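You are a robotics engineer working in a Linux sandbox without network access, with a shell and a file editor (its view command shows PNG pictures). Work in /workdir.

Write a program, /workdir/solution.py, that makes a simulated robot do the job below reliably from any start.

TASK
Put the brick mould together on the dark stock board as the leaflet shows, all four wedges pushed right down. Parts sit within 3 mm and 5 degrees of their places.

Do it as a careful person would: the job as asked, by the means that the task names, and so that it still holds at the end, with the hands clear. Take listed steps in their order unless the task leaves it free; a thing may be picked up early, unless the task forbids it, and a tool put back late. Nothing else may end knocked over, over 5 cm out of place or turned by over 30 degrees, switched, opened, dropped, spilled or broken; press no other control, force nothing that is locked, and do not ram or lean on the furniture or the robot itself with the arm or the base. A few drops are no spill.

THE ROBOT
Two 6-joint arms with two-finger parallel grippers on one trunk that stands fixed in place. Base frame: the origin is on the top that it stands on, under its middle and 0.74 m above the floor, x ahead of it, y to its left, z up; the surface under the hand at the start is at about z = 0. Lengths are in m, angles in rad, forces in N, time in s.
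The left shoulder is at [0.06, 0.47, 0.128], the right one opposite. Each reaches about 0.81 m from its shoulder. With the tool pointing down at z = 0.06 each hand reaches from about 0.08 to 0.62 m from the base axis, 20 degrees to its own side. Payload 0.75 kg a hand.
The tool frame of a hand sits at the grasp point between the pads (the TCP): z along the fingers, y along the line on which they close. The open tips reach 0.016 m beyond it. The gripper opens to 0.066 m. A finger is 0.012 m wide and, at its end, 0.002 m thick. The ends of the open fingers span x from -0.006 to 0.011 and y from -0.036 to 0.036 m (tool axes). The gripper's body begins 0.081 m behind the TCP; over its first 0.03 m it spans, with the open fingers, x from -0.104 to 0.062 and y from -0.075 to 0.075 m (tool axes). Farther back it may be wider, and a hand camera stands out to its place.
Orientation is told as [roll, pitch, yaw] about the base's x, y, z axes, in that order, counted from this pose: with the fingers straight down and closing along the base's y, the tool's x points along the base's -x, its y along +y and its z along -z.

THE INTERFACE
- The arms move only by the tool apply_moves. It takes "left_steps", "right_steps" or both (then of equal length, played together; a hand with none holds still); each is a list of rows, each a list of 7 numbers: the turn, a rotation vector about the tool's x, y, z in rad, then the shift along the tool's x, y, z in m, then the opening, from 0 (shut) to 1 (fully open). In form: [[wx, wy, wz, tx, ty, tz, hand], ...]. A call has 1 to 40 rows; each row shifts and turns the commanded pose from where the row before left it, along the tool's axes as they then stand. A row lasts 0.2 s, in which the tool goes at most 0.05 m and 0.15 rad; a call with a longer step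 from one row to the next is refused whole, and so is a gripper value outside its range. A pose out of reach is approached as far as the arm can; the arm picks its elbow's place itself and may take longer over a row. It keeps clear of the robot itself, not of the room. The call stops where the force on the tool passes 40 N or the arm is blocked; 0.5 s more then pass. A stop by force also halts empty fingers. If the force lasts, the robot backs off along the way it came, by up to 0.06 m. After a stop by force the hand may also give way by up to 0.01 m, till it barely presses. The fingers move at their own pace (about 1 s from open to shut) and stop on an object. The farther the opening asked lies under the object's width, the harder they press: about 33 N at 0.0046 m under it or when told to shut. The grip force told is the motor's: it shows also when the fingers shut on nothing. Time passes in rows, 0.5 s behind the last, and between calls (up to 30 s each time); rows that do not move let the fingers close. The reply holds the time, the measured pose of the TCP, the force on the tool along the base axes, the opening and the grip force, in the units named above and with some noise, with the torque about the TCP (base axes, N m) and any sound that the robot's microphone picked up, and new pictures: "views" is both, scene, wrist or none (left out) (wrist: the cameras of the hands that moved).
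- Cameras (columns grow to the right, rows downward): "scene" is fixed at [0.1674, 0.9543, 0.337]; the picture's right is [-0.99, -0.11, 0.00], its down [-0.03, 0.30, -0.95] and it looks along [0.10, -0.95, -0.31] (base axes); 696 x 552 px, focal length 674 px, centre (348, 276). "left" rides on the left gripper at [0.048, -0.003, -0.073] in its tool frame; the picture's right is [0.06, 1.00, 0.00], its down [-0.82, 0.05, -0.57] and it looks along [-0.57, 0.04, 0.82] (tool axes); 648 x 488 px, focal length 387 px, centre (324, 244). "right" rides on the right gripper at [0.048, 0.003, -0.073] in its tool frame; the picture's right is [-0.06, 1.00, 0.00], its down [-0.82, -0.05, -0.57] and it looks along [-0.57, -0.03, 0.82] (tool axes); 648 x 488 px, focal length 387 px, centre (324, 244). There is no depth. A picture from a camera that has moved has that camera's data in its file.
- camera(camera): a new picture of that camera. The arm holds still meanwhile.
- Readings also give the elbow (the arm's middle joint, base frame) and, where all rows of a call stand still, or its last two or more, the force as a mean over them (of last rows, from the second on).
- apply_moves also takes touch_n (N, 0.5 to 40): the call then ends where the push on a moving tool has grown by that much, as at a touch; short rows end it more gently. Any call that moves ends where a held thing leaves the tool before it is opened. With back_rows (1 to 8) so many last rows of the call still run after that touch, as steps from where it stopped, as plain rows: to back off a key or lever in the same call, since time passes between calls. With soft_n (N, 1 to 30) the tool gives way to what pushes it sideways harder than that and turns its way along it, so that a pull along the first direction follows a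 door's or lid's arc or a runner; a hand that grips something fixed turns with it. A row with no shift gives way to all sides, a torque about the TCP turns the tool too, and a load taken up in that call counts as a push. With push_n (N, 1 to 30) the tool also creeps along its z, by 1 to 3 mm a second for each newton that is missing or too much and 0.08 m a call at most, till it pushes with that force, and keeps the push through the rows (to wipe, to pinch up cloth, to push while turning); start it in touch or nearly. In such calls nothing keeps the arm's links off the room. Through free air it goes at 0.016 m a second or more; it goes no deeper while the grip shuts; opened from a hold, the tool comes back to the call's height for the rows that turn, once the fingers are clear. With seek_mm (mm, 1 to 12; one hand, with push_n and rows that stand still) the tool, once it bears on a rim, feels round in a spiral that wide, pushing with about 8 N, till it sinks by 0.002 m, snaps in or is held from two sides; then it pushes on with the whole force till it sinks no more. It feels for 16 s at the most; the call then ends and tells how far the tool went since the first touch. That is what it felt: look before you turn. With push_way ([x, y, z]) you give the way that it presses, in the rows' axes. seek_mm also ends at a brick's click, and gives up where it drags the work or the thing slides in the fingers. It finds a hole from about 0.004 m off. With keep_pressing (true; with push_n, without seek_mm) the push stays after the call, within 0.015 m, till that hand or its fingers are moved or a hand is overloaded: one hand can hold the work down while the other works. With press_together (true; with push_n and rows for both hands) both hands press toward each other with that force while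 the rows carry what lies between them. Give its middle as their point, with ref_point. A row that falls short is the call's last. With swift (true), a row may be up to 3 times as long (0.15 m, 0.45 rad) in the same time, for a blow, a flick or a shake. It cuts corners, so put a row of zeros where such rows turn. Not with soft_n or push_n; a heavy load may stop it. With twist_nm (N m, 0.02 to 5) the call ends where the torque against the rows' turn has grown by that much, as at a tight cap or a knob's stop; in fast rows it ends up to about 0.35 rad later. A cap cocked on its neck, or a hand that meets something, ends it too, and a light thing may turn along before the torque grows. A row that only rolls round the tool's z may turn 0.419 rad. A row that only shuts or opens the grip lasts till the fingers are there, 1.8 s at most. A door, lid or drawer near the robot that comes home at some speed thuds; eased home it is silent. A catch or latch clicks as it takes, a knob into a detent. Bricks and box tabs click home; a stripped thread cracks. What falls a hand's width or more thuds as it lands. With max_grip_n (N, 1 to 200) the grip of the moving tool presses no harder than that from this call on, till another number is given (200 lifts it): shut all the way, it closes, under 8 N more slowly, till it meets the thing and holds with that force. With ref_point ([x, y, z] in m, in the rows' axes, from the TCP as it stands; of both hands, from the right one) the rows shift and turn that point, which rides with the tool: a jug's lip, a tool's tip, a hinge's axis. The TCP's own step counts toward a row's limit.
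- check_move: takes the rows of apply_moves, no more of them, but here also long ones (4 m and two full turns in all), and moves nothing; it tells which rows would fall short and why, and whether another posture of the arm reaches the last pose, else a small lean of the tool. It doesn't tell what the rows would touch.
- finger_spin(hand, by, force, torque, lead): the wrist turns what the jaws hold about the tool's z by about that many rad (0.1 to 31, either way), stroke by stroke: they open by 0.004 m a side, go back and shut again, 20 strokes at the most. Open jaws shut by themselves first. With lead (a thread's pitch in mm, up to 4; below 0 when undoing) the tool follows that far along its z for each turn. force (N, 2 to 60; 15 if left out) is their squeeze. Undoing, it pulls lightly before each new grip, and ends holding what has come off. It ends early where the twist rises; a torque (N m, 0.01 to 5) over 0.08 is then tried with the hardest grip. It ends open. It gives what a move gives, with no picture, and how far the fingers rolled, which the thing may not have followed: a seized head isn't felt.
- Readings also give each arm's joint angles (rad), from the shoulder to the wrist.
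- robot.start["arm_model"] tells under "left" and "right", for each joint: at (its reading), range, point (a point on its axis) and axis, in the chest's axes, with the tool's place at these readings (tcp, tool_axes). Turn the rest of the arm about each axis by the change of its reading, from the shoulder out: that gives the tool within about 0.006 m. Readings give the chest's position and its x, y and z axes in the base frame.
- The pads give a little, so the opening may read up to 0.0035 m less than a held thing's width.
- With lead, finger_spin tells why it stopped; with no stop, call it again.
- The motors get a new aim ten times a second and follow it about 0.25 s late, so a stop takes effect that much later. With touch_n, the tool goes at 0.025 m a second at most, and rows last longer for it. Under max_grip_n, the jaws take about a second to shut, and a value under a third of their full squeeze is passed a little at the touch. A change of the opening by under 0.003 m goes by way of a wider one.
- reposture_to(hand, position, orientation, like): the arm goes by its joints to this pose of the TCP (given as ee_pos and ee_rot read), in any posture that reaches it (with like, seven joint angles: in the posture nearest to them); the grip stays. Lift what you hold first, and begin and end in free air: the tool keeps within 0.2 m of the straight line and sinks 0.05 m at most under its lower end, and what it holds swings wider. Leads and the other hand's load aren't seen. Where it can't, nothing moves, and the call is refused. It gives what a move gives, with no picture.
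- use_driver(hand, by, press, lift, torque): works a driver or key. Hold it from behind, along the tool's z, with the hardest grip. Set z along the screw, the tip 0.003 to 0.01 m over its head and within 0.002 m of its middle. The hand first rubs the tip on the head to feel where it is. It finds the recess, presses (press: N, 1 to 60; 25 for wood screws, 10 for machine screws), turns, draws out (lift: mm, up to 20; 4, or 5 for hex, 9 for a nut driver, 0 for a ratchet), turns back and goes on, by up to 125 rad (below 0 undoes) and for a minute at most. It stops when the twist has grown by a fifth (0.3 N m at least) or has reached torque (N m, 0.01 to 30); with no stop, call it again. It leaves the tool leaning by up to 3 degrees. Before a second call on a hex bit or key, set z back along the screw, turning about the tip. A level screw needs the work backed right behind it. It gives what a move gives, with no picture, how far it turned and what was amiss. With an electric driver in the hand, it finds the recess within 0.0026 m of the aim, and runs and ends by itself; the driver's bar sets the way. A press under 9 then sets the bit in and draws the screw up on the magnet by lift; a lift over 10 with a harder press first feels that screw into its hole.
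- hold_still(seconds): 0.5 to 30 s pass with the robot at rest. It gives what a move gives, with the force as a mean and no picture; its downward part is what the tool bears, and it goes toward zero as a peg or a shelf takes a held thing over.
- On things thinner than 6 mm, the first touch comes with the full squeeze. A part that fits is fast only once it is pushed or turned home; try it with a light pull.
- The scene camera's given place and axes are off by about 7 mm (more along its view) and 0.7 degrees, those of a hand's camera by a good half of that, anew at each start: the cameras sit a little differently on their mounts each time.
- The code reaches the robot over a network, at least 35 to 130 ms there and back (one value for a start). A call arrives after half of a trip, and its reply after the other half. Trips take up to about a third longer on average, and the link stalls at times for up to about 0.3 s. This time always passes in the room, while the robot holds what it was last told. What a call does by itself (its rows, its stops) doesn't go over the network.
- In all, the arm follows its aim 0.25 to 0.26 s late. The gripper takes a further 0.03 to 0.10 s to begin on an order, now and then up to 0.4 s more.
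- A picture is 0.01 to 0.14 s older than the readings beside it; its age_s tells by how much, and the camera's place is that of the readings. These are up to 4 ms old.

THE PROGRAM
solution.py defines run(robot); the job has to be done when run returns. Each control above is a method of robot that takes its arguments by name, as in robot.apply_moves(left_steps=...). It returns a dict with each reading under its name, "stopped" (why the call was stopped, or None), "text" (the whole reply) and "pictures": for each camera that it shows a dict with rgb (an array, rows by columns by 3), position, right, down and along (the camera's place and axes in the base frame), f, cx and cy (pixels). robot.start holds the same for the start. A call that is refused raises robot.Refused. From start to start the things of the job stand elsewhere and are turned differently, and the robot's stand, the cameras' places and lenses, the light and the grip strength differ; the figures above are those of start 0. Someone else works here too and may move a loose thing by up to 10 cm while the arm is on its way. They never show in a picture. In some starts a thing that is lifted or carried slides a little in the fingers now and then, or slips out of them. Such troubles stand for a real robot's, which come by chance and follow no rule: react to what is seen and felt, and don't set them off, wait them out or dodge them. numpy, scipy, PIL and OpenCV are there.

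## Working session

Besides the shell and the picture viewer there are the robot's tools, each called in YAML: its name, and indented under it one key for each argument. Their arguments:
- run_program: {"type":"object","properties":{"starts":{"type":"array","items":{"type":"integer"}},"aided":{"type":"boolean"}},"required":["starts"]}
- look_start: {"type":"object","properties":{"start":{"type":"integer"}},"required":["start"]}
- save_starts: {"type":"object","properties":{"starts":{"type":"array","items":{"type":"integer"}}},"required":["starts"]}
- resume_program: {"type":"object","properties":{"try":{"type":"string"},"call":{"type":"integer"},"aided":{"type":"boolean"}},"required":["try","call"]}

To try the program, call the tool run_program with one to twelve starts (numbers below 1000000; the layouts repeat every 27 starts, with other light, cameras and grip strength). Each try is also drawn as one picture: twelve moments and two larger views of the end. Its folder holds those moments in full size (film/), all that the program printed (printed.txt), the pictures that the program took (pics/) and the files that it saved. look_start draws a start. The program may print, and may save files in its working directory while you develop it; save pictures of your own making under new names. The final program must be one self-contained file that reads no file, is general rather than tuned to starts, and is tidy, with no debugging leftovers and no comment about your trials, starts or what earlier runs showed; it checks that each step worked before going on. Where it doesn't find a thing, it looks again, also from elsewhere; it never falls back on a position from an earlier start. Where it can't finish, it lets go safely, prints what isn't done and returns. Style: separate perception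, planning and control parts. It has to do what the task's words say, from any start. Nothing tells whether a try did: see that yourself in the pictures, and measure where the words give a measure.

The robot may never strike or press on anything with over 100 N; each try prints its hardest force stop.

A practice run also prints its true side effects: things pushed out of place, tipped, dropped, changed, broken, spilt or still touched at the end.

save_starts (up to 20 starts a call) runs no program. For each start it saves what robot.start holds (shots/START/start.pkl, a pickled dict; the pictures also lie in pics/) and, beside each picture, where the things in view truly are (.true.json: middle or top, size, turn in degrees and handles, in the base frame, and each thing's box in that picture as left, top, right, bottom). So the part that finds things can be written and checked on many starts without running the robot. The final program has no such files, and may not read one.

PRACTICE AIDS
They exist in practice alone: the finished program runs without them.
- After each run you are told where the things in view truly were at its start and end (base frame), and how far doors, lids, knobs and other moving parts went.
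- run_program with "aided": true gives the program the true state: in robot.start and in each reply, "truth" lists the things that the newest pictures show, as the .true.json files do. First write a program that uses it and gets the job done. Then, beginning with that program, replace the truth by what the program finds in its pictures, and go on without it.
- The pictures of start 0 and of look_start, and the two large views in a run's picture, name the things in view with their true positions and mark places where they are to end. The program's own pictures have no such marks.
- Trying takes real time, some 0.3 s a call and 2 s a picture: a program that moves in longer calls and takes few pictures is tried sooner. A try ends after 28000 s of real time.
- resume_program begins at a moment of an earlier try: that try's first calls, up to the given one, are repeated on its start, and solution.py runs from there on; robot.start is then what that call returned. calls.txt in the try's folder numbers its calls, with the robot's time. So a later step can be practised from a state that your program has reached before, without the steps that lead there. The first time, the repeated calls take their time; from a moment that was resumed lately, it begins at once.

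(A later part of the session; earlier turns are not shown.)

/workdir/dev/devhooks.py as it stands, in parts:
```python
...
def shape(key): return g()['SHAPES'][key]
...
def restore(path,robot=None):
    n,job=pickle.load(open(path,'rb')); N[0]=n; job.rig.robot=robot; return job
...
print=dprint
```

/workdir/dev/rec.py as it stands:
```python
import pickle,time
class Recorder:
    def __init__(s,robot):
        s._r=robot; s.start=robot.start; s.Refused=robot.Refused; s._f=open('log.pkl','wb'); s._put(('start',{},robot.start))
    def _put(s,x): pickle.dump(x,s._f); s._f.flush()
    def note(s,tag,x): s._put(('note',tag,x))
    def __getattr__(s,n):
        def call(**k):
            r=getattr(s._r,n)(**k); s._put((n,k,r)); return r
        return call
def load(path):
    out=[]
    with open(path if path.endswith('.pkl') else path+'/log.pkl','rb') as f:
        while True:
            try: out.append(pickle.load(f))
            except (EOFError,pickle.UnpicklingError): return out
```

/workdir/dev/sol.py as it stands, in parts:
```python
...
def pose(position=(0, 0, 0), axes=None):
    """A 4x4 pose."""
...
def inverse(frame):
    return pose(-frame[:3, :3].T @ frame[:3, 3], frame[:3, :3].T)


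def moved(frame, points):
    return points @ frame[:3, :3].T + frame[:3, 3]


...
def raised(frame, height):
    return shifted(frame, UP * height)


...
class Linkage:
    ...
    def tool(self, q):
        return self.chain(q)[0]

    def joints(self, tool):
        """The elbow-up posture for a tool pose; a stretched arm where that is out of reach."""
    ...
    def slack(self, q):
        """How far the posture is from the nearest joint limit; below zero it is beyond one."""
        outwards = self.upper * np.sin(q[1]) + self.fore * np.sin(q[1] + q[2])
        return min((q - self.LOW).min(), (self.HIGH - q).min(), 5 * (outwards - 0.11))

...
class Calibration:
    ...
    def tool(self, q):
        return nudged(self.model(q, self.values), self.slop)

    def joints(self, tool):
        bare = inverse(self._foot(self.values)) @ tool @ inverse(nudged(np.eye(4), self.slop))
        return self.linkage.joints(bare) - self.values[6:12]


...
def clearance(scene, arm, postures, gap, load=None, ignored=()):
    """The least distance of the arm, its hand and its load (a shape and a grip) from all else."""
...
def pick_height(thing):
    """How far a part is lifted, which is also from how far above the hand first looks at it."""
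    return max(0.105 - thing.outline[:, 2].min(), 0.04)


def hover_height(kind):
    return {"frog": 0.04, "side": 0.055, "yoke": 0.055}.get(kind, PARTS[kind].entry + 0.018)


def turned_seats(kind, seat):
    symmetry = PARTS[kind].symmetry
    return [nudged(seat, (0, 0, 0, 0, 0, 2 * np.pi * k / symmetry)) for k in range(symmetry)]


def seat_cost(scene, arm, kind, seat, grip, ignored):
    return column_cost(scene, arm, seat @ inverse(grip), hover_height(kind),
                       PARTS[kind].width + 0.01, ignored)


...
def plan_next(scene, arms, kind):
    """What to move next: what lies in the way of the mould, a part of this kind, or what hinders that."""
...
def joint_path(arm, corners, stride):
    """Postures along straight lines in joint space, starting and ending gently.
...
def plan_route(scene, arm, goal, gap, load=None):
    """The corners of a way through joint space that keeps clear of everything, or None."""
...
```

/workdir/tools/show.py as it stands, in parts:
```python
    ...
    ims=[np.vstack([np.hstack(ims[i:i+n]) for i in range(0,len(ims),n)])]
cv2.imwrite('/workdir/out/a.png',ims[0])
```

```bash
cd /workdir; for s in 27 43; do echo "== $s"; grep -v "^   \(sight\|gap\|grasp\|held\|align\|lower\|placed\)" runs/019_start$s/dev.txt | cut -c1-200 | awk 'NR<=46'; done
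```

```text
== 27
board [ 0.379 -0.028] [np.float64(0.82), np.float64(0.71)]
   cand yoke 0.59 [0.31 0.42 0.  ]
   cand wedge 0.57 [0.41 0.44 0.  ]
survey 29 call 8 cpu 27 {} leaflet [array([0.705, 0.002])] board [ 0.379 -0.031]
   side(0.405,-0.267,0.041) side(0.400,0.187,0.041) end(0.217,0.268,0.041) end(0.195,-0.211,0.041) holder(0.459,0.295,0.024) holder(0.547,-0.373,0.024) yoke(0.311,0.414,0.021) yoke(0.248,-0.453,0.021)
frog right from [ 0.16  -0.054  0.01 ] to ('frog', 0) lean 0 cost 0.9 t 29 call 8 cpu 29
side right from [ 0.405 -0.267  0.041] to ('side', 1) lean 0 cost 0.9 t 117 call 33 cpu 33
Setback: no side is to be seen within reach
   cand leaflet 0.58 [ 0.68 -0.01  0.  ]
survey 210 call 65 cpu 59 {} leaflet [array([ 0.705, -0.   ])] board [ 0.379 -0.031]
   side(0.400,0.187,0.041) end(0.217,0.268,0.041) end(0.194,-0.211,0.041) holder(0.459,0.294,0.024) holder(0.548,-0.374,0.024) yoke(0.311,0.414,0.021) yoke(0.248,-0.454,0.021) wedge(0.394,-0.367,0.031
side left from [0.4   0.187 0.041] to ('side', 0) lean 30 cost 2.3 t 210 call 65 cpu 63
Setback: no clear way was found
side left from [0.532 0.435 0.041] to ('side', 0) lean 30 cost 2.2 t 317 call 87 cpu 96
end left from [0.217 0.268 0.041] to ('end', 0) lean 10 cost 1.0 t 376 call 111 cpu 100
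end right from [ 0.193 -0.212  0.041] to ('end', 1) lean 0 cost 0.8 t 450 call 139 cpu 103
yoke left from [0.311 0.415 0.021] to ('yoke', 0) lean 10 cost 0.9 t 526 call 168 cpu 108
yoke right from [ 0.247 -0.454  0.021] to ('yoke', 1) lean 10 cost 1.3 t 588 call 191 cpu 111
wedge right from [ 0.393 -0.367  0.031] to ('wedge', 3) lean 0 cost 0.7 t 646 call 214 cpu 128
wedge left from [0.413 0.438 0.031] to ('wedge', 1) lean 0 cost 0.7 t 706 call 237 cpu 138
wedge right from [ 0.555 -0.347  0.037] to ('wedge', 2) lean 10 cost 0.8 t 765 call 261 cpu 145
wedge left from [0.567 0.246 0.031] to ('wedge', 0) lean 10 cost 1.1 t 820 call 285 cpu 148
Done: the mould is together.
end 871 call 309 cpu 150
== 43
board [ 0.383 -0.128] [np.float64(0.82), np.float64(0.86)]
   cand wedge 0.55 [0.515 0.16  0.   ]
survey 29 call 8 cpu 26 {} leaflet [array([ 0.697, -0.179])] board [ 0.382 -0.129]
   side(0.378,-0.375,0.041) end(0.276,0.188,0.041) end(0.277,-0.473,0.041) holder(0.462,0.196,0.024) holder(0.463,-0.454,0.024) yoke(0.176,0.306,0.021) yoke(0.468,-0.253,0.022) frog(0.180,-0.156,0.010
yoke right from [ 0.468 -0.253  0.022] to [ 0.45 -0.56  0.  ] lean 0 cost 0.4 t 29 call 8 cpu 30
frog right from [ 0.18  -0.156  0.01 ] to ('frog', 0) lean 10 cost 0.8 t 91 call 27 cpu 32
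side right from [ 0.377 -0.375  0.041] to ('side', 0) lean 0 cost 0.8 t 138 call 49 cpu 34
Setback: no side is to be seen within reach
survey 228 call 82 cpu 60 {} leaflet [array([ 0.697, -0.177])] board [ 0.382 -0.129]
   end(0.276,0.188,0.041) end(0.277,-0.474,0.041) holder(0.462,0.196,0.024) holder(0.463,-0.454,0.024) yoke(0.176,0.306,0.021) yoke(0.451,-0.559,0.021) wedge(0.545,-0.426,0.031) wedge(0.543,-0.032,0.0
side left from [0.407 0.105 0.041] to [0.17 0.12 0.  ] lean 0 cost 0.5 t 228 call 82 cpu 64
side left from [0.171 0.122 0.041] to ('side', 1) lean 30 cost 2.2 t 297 call 102 cpu 67
Setback: no clear way was found
side left from [0.172 0.12  0.041] to ('side', 1) lean 30 cost 2.7 t 349 call 121 cpu 85
end left from [0.277 0.189 0.041] to ('end', 0) lean 25 cost 1.9 t 442 call 154 cpu 94
end right from [ 0.276 -0.474  0.041] to ('end', 1) lean 0 cost 1.1 t 500 call 180 cpu 97
yoke right from [ 0.451 -0.559  0.021] to ('yoke', 1) lean 0 cost 0.7 t 553 call 205 cpu 101
yoke left from [0.176 0.307 0.021] to ('yoke', 0) lean 10 cost 1.6 t 596 call 226 cpu 104
wedge right from [ 0.545 -0.426  0.031] to ('wedge', 3) lean 0 cost 0.8 t 650 call 249 cpu 118
wedge right from [ 0.561 -0.482  0.031] to ('wedge', 2) lean 10 cost 0.8 t 716 call 272 cpu 127
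wedge left from [0.517 0.157 0.031] to ('wedge', 1) lean 10 cost 1.0 t 763 call 294 cpu 131
wedge right from [ 0.543 -0.032  0.031] to [ 0.21 -0.16  0.  ] lean 40 cost 15.9 t 823 call 319 cpu 141
Setback: something has been moved
Setback: no wedge is to be seen within reach
survey 876 call 331 cpu 164 {} leaflet [array([ 0.697, -0.177])] board [ 0.382 -0.129]
   holder(0.462,0.196,0.024) holder(0.462,-0.453,0.024) wedge(0.542,-0.032,0.031)
wedge right from [ 0.542 -0.032  0.031] to ('wedge', 0) lean 40 cost 15.4 t 876 call 331 cpu 168
Setback: something has been moved
Setback: no wedge is to be seen within reach
survey 941 call 342 cpu 188 {} leaflet [array([ 0.697, -0.178])] board [ 0.382 -0.129]
   holder(0.462,0.196,0.024) holder(0.462,-0.454,0.024) wedge(0.542,-0.032,0.031)
wedge right from [ 0.542 -0.032  0.031] to ('wedge', 0) lean 45 cost 11.1 t 941 call 342 cpu 191
   cand wedge 0.14 [0.472 0.198 0.   ]
Setback: something has been moved
Setback: no wedge is to be seen within reach
survey 1004 call 354 cpu 209 {} leaflet [array([ 0.696, -0.179])] board [ 0.382 -0.129]
   holder(0.462,0.196,0.024) holder(0.463,-0.454,0.024) wedge(0.542,-0.032,0.031)
wedge right from [ 0.542 -0.032  0.031] to ('wedge', 0) lean 40 cost 19.0 t 1004 call 354 cpu 212
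Setback: something has been moved
Setback: no wedge is to be seen within reach
survey 1064 call 365 cpu 234 {} leaflet [array([ 0.697, -0.178])] board [ 0.382 -0.129]
   holder(0.462,0.196,0.024) holder(0.462,-0.454,0.024) wedge(0.542,-0.032,0.031)
wedge right from [ 0.542 -0.032  0.031] to ('wedge', 0) lean 40 cost 15.1 t 1064 call 365 cpu 238
   cand wedge 0.00 [0.701 0.036 0.003]
Setback: something has been moved
Setback: no wedge is to be seen within reach
```

```bash
cd /workdir && ctx(){ echo "== $1"; grep -B$3 -A$4 "$2" runs/019_start$1/dev.txt | cut -c1-175 | head -${5:-40}; }; ctx 29 "has been moved" 4 2; ctx 29 "not right" 5 1; ctx 35 "has been moved" 4 3; ctx 47 "in its place" 16 9; ctx 48 "has been moved" 3 1; ctx 43 "has been moved" 3 0 9
```

```text
== 29
   side(0.309,0.204,0.041) side(0.357,-0.259,0.041) end(0.219,0.271,0.041) end(0.244,-0.333,0.041) holder(0.352,0.317,0.024) holder(0.412,-0.353,0.024) yoke(0.199,-0.029,0.021
frog right from [ 0.107 -0.023  0.01 ] to ('frog', 0) lean 25 cost 3.5 t 30 call 8 cpu 28
   sight #10 0.96 moved [-0.7  0.   0.   0.  -0.  -1. ] slop [ 0.8 -0.2 -1.2 -3.2  5.7  3. ]
   sight #12 0.98 moved [-0.7  0.1  0.   0.2 -0.2  0. ] slop [ 0.8 -0.2 -1.1 -1.7 -0.7  2.7]
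Setback: something has been moved
survey 102 call 22 cpu 48 {} leaflet [array([ 0.655, -0.067])] board [ 0.332 -0.028]
   side(0.309,0.204,0.041) side(0.358,-0.259,0.041) end(0.244,-0.334,0.041) holder(0.352,0.317,0.024) holder(0.412,-0.354,0.024) yoke(0.199,-0.029,0.021) yoke(0.266,-0.468,0.0
frog right from [ 0.107 -0.023  0.01 ] to ('frog', 0) lean 25 cost 5.0 t 102 call 22 cpu 50
   sight #24 0.96 moved [-0.5 -0.   0.   0.  -0.  -0. ] slop [ 0.6 -0.1 -0.7 -3.9  4.2  2.8]
   sight #26 0.98 moved [-0.9  0.2  0.   0.2 -0.2 -0. ] slop [ 0.5 -0.1 -0.7 -3.5 -0.5  2.9]
Setback: something has been moved
frog right from [ 0.107 -0.022  0.01 ] to ('frog', 0) lean 30 cost 5.4 t 136 call 27 cpu 51
   sight #29 0.96 moved [ 1.  -0.2  0.   0.  -0.   0.9] slop [ 0.3  0.2 -1.  -4.   5.9  3.6]
== 29
   align 1 miss 1.0 dz 0.4
   align 2 miss 1.8 dz 0.8
   align 3 miss 1.6 dz -0.3
   lower -4 at 1.1 miss 0.5 [-1.7  0.7 14.7]
   placed #182 0.87 moved [-3.1  1.2  7.8 37.2 68.6 -4.3] slop [ 0.9  0.5 -0.1 -4.4 -0.8 -1.3]
Setback: the yoke is not right in its place
yoke right from [ 0.334 -0.188  0.096] to ('yoke', 1) lean 0 cost 0.7 t 551 call 182 cpu 115
--
   held #197 0.93 moved [-0.1 -0.2  0.7  8.6  4.3 -0.3] slop [ 1.3 -0.9 -1.6  0.1  5.9 -1.9] grip [ 0.5 -0.  -0.1  8.1 -3.3 -1.1]
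   align 0 miss 0.5 dz -2.4
   lower -4 at 4.1 miss 1.6 [-0.4  2.1 16.4]
   lower -4 at 0.0 miss 3.2 [-4.  -4.5 -3. ]
   placed #204 0.97 moved [ -4.    1.   -0.6 -15.7  -2.9  10.6] slop [ 0.6 -0.8 -1.2 -2.2  6.5 -0.2]
Setback: the yoke is not right in its place
yoke right from [ 0.329 -0.186  0.088] to ('yoke', 1) lean 0 cost 1.8 t 598 call 204 cpu 120
== 35
   lower -4 at -1.4 miss 0.9 [ 2.4  1.  11.1]
   placed #300 0.86 moved [  1.3  -1.5  -0.5 -19.5 -22.3 -10.7] slop [-0.6  0.3 -0.4 -6.   0.7  0.8]
wedge left from [0.644 0.28  0.031] to ('wedge', 0) lean 25 cost 1.8 t 814 call 300 cpu 127
   sight #303 0.00 moved [0. 0. 0. 0. 0. 0.] slop [0. 0. 0. 0. 0. 0.]
Setback: something has been moved
survey 860 call 313 cpu 161 {} leaflet [array([ 0.698, -0.001])] board [0.381 0.017]
   holder(0.461,0.341,0.024) holder(0.462,-0.309,0.024) wedge(0.643,0.279,0.031)
wedge left from [0.643 0.279 0.031] to ('wedge', 0) lean 25 cost 1.8 t 860 call 313 cpu 166
== 47
   lower 15 at 15.4 miss 0.7 [ 1.2 -0.6  4.2]
   lower -4 at -0.9 miss 0.8 [ 1.7 -0.1 15.2]
   placed #261 0.91 moved [-1.2 -0.   1.5 -5.7  2.4 -7.8] slop [-0.7  0.   0.   5.4  1.2 -0.2]
wedge right from [ 0.325 -0.336  0.009] to ('wedge', 2) lean 60 cost 5.9 t 706 call 261 cpu 112
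   sight #264 0.84 moved [ -6.5   0.3   0.9   6.7  29.6 -27.5] slop [ 0.7  0.7 -1.1  2.3  1.9 -0.1]
   sight #266 0.83 moved [ 3.1  0.3  0.2 -2.   1.7  4.4] slop [ 0.8  0.7 -1.2  2.3  1.9 -0.1]
   grasp miss [-0.2 -0.7 -1.4  3.7 -5.9  0.6]
   gap 0.0189
   held #272 0.98 moved [ 2.3  0.  -0.2 -0.5 -2.8 -2.6] slop [ 0.8  0.6 -1.3  2.3  1.9 -0.1] grip [ 0.9 -0.1 -2.  -2.5  2.8 -0.9]
   held #274 0.82 moved [  2.8   0.2   0.7  -1.9 -38.2   1.8] slop [ 0.1  1.  -0.7  1.1  1.2 -1.7] grip [ 0.3  0.1  0.2 -0.6 37.5  1. ]
   held #276 0.92 moved [-0.5  0.2 -0.  -4.2 14.8 -9.4] slop [-0.1  1.3 -0.7  0.   0.8 -2. ] grip [ -0.   -0.1  -0.2 -11.3 -15.2  -1.8]
   align 0 miss 0.5 dz 1.0
   lower 35 at 34.3 miss 1.1 [1.4 0.7 3.1]
   lower 15 at 15.9 miss 0.1 [0.1 0.4 3.4]
   lower -4 at -0.7 miss 0.5 [2.6 0.  6.2]
   placed #284 0.00 moved [0. 0. 0. 0. 0. 0.] slop [ 0.1  1.2 -0.6  3.3  0.9 -0.4]
Setback: the wedge is not to be seen in its place
survey 792 call 293 cpu 134 {} leaflet [array([0.647, 0.014])] board [0.333 0.121]
   holder(0.413,0.446,0.024) holder(0.449,-0.209,0.024) wedge(0.413,-0.039,0.092)
wedge right from [ 0.413 -0.039  0.092] to ('wedge', 2) lean 20 cost 1.3 t 792 call 293 cpu 138
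   sight #295 0.90 moved [  1.   -2.1   0.3 -34.1 -10.8   3.5] slop [ 1.   0.4  0.5  0.4 -0.1  0.2]
   sight #297 0.90 moved [ -0.5  -1.6  -0.1 -24.4  10.2  -0.6] slop [0.9 0.5 0.4 1.3 0.9 1.6]
   grasp miss [-0.9  0.5 -0.3  1.   3.7  1.3]
   gap 0.0189
   held #303 0.81 moved [  1.4   0.1  -3.3   4.4 -32.3   2.3] slop [ 0.6  0.6  0.8  4.2 -0.4  2.3] grip [  1.   -0.   -2.7  -2.1 -33.7   1.4]
   held #305 0.84 moved [ 0.  -0.5 -0.6  2.   0.6 -1.6] slop [0.4 1.2 1.3 6.3 1.5 2.6] grip [ 0.  -0.  -0.   0.7  2.6 -1.9]
== 48
   sight #10 0.97 moved [-0.3 -0.2  0.  -0.1  0.1  1.6] slop [ 1.1 -0.6  0.5 -1.9 -2.3  0.6]
   sight #12 0.00 moved [0. 0. 0. 0. 0. 0.] slop [ 1.3 -0.4  0.4 -1.7 -1.6  0.1]
   cand frog 0.01 [ 0.156 -0.201  0.   ]
Setback: something has been moved
survey 101 call 22 cpu 46 {} leaflet [array([ 0.674, -0.17 ])] board [ 0.373 -0.128]
== 43
   placed #319 0.92 moved [-0.9  0.3  1.3  2.6  4.6  3.1] slop [ 0.9 -0.4 -1.3 -1.4  0.9 -0.4]
wedge right from [ 0.543 -0.032  0.031] to [ 0.21 -0.16  0.  ] lean 40 cost 15.9 t 823 call 319 cpu 141
   sight #322 0.00 moved [0. 0. 0. 0. 0. 0.] slop [ 0.1  0.5 -0.2  3.5 -4.7  3.3]
Setback: something has been moved
--
   holder(0.462,0.196,0.024) holder(0.462,-0.453,0.024) wedge(0.542,-0.032,0.031)
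wedge right from [ 0.542 -0.032  0.031] to ('wedge', 0) lean 40 cost 15.4 t 876 call 331 cpu 168
   sight #333 0.00 moved [0. 0. 0. 0. 0. 0.] slop [ 0.5  0.7 -0.3  3.8 -1.8  2.7]
Setback: something has been moved
```

```bash
cd /workdir && cat > tools/m.py <<'E'
import sys,glob,cv2,numpy as np
# m.py RUNPREFIX start:call ...   montage of overlays
ims=[]
for a in sys.argv[2:]:
    s,n=a.split(':'); f=sorted(glob.glob(f'/workdir/runs/{sys.argv[1]}_start{s}/v{int(n):03d}_*.jpg'))[0]
    im=cv2.resize(cv2.imread(f),(520,392),interpolation=cv2.INTER_AREA); cv2.putText(im,s,(5,20),0,.6,(255,255,255),2); ims.append(im)
c=3 if len(ims)>4 or len(ims)==3 else 2
ims+=[ims[0]*0]*(-len(ims)%c)
cv2.imwrite('/workdir/out/a.png',np.vstack([np.hstack(ims[i:i+c]) for i in range(0,len(ims),c)]))
E
python3 tools/m.py 019 29:12 29:182 29:204 35:303 43:322 47:284 47:264 48:10 48:12; python3 - <<'E'
import sys; sys.path.insert(0,'/workdir/dev')
from rec import load
for s,ns,name in ((29,(182,204),'steel yoke'),(48,(10,12),'frog block')):
    L=load(f'/workdir/runs/019_start{s}')
    for n in ns: print(s,n,[(t['centre'],t['yaw'],t['tilt']) for t in L[n][2]['truth'] if t['name']==name])
E
```

```text
29 182 [([0.197, -0.03, 0.022], -7.0, 0), ([0.33, -0.192, 0.091], 88.0, 11)]
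29 204 [([0.197, -0.03, 0.022], -7.0, 0), ([0.327, -0.188, 0.089], -91.0, 0)]
48 10 [([0.119, -0.143, 0.01], -143.0, 0)]
48 12 [([0.187, -0.214, 0.01], -140.0, 0)]
```

View /workdir/out/a.png

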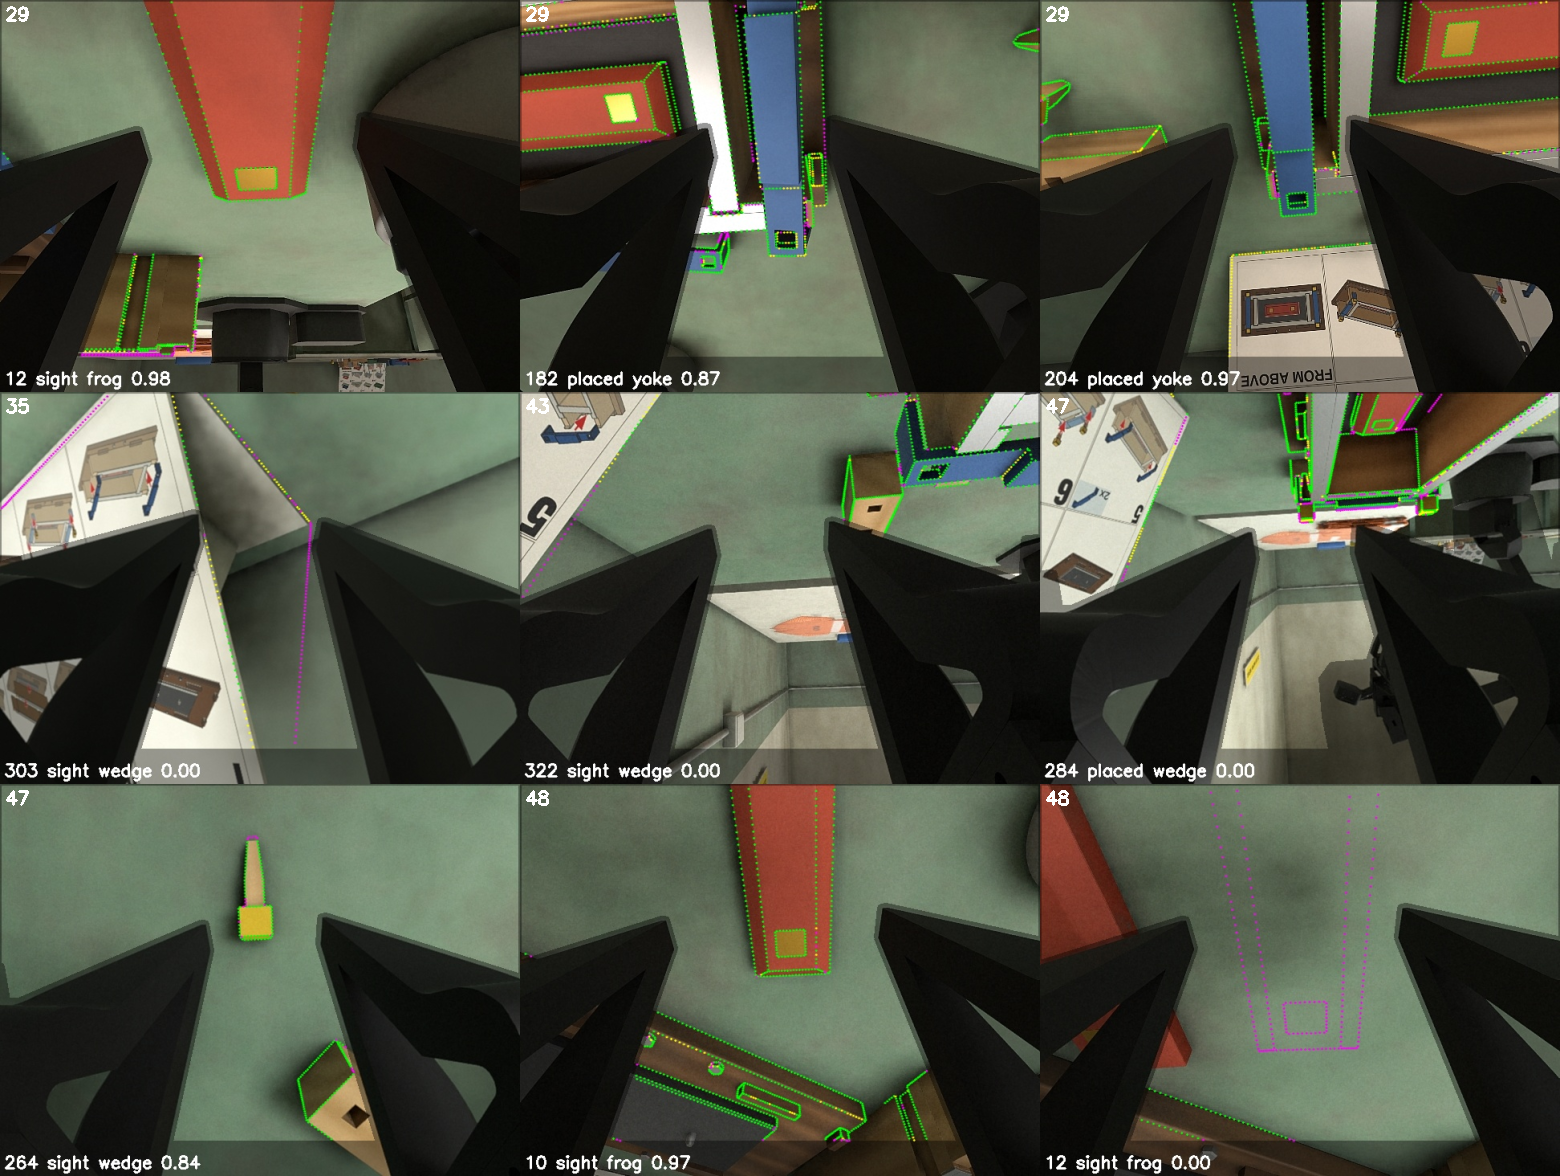

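```bash
cd /workdir && export OMP_NUM_THREADS=1 OPENBLAS_NUM_THREADS=1 && for s in 27 29 35 37 41 43 47 48; do awk -v s=$s '/^(frog|side|end|yoke|wedge)/{k=$1} /lower -4/{v=v" "$4} /placed #/{r[k]=r[k]" |"v; v=""} END{for(k in r) print k, s, r[k]}' runs/019_start$s/dev.txt; done | sort | cut -c1-100; cat > /tmp/a.py <<'E'
import sys; sys.path.insert(0,'/workdir/dev')
from sol import *
import sol,devhooks as DEV,glob
for s,n in ((27,65),(43,102)):
    job=DEV.restore(f'/workdir/runs/019_start{s}/ck{n:03d}.pkl'); sc=job.scene
    t=plan_next(sc,job.arms,'side'); arm=t.arm; th=t.thing
    arm.q=arm.calibration.joints(raised(th.pose@inverse(t.grip),pick_height(th))); arm.held=th; arm.grip=t.grip
    cost,seat=min(((seat_cost(sc,arm,'side',u,arm.grip,[th]),u) for u in turned_seats('side',sc.seat(t.place))),key=lambda o:o[0])
    goal=arm.calibration.joints(raised(seat@inverse(arm.grip),hover_height('side')))
    print(s,arm.q,goal,arm.linkage.slack(arm.q),arm.linkage.slack(goal))
    P=joint_path(arm,[arm.q,goal],0.025)
    print([round(clearance(sc,arm,[q],0.018,arm.load,[th])*1e3) for q in P]); print([round(moved(arm.calibration.tool(q)@arm.grip,th.shape.corners)[:,2].min()*1e3) for q in P])
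    print(plan_route(sc,arm,goal,0.018,arm.load))
E
python3 /tmp/a.py
```

```text
end 27  | -2.3 | -1.4
end 29  | -1.6 | -1.7
end 35  | 2.6 2.3 -1.9 | -1.9
end 37  | -0.4 | -1.4
end 41  | -1.6 | -0.8
end 43  | -0.8 | -0.5
end 47  | -2.8 | -0.7
end 48  | -2.8 | -1.1
frog 27  | 0.9
frog 29  | 0.4
frog 35  | 0.7
frog 37  | 0.9
frog 41  | 0.9
frog 43  | 0.7
frog 47  | 2.9 1.8 0.6
frog 48  | 0.2
side 27  | 0.0 | 2.7 -0.4
side 29  | -0.5 | 0.5
side 35  | 0.0 | 1.0
side 37  | 3.9 -0.1 | 0.1
side 41  | 0.4 | 0.4
side 43  | 0.3 | 4.5 1.8 -0.1
side 47  | 4.0 0.2 | 0.1
side 48  | -0.6 | -0.2
wedge 27  | -0.2 | -0.1 | -0.4 | -0.7
wedge 29  | -0.2 | -1.0 | -0.2 | -1.1
wedge 35  | -3.4 | -0.1 | -1.4 | -1.4
wedge 37  | -0.4 | -0.3 | -0.3 | -0.0
wedge 41  | 0.3 | -0.3 | -1.4 | -2.3
wedge 43  | 0.4 | 0.1 | 0.0
wedge 47  | 0.5 | 0.3 | -0.9 | -0.7 | -4.2
wedge 48  | -1.3 | -0.8 | -0.5 | -3.3
yoke 27  | -1.0 | -0.8
yoke 29  | 1.1 | 4.1 0.0 | -1.4 | -1.3
yoke 35  | -1.1 | 2.7 -1.9
yoke 37  | 3.2 -1.5 | -1.2
yoke 41  | -1.3 | -1.5
yoke 43  | -0.8 | -0.9
yoke 47  | -1.8 | -0.9
yoke 48  | -1.4 | -1.4
27 [-0.909  0.245  1.576  0.504  1.009  2.033] [-0.81   0.925  0.616 -0.358  1.191 -2.294] 0.7086206253268588 0.3957858740529816
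[28, 20, 9, 6, 6, 6, 9, 10, 12, 14, 17, 18, 20, 18, 19, 14, 5, -5, -3, -3, -4, -5, -4, -8, -12, -15, -18, -20, -22, -24, -25, -25, -26, -26, -25, -25, -23, -21, -19, -17, -13, -10, -10, -9, -9, -10, -9, -10, -10, -10, -8, 0, 4, 6, 13, 18, 20, 22, 25, 27, 29, 31, 31]
[104, 103, 100, 96, 92, 88, 83, 78, 73, 68, 62, 56, 50, 45, 39, 33, 27, 21, 16, 10, 5, 1, -4, -8, -12, -15, -18, -20, -22, -24, -25, -25, -26, -26, -25, -25, -23, -21, -19, -17, -13, -10, -6, -2, 2, 7, 12, 17, 22, 27, 32, 37, 42, 47, 52, 56, 60, 64, 68, 71, 73, 74, 75]
[array([-0.909,  0.245,  1.576,  0.504,  1.009,  2.033]), array([-0.784,  0.372,  1.076,  0.256,  1.319,  1.99 ]), array([-0.78 ,  0.889,  0.373, -0.189,  1.492, -2.473]), array([-0.81 ,  0.925,  0.616, -0.358,  1.191, -2.294])]
43 [-1.559  0.179  1.656  0.49   1.354  1.465] [-1.065  0.969  0.529 -0.311  1.186 -2.578] 0.8161587125339909 0.3089603107071418
[10, 2, -11, -6, -2, -8, -9, -4, 1, 0, 0, -5, -4, -2, -2, -6, -8, -7, -7, -5, -5, 1, -3, -7, -10, -13, -15, -17, -19, -20, -20, -21, -21, -21, -20, -19, -18, -16, -14, -11, -8, -4, -1, 3, 8, 12, 17, 22, 26, 30, 30, 28, 29, 34, 34, 33, 33, 31, 33, 32, 31, 31]
[104, 102, 99, 95, 90, 86, 81, 76, 70, 65, 59, 53, 47, 42, 36, 30, 25, 20, 15, 10, 5, 1, -3, -7, -10, -13, -15, -17, -19, -20, -20, -21, -21, -21, -20, -19, -18, -16, -14, -11, -8, -4, -1, 3, 8, 12, 17, 22, 26, 31, 36, 41, 46, 50, 55, 59, 63, 67, 70, 73, 74, 75]
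None
```

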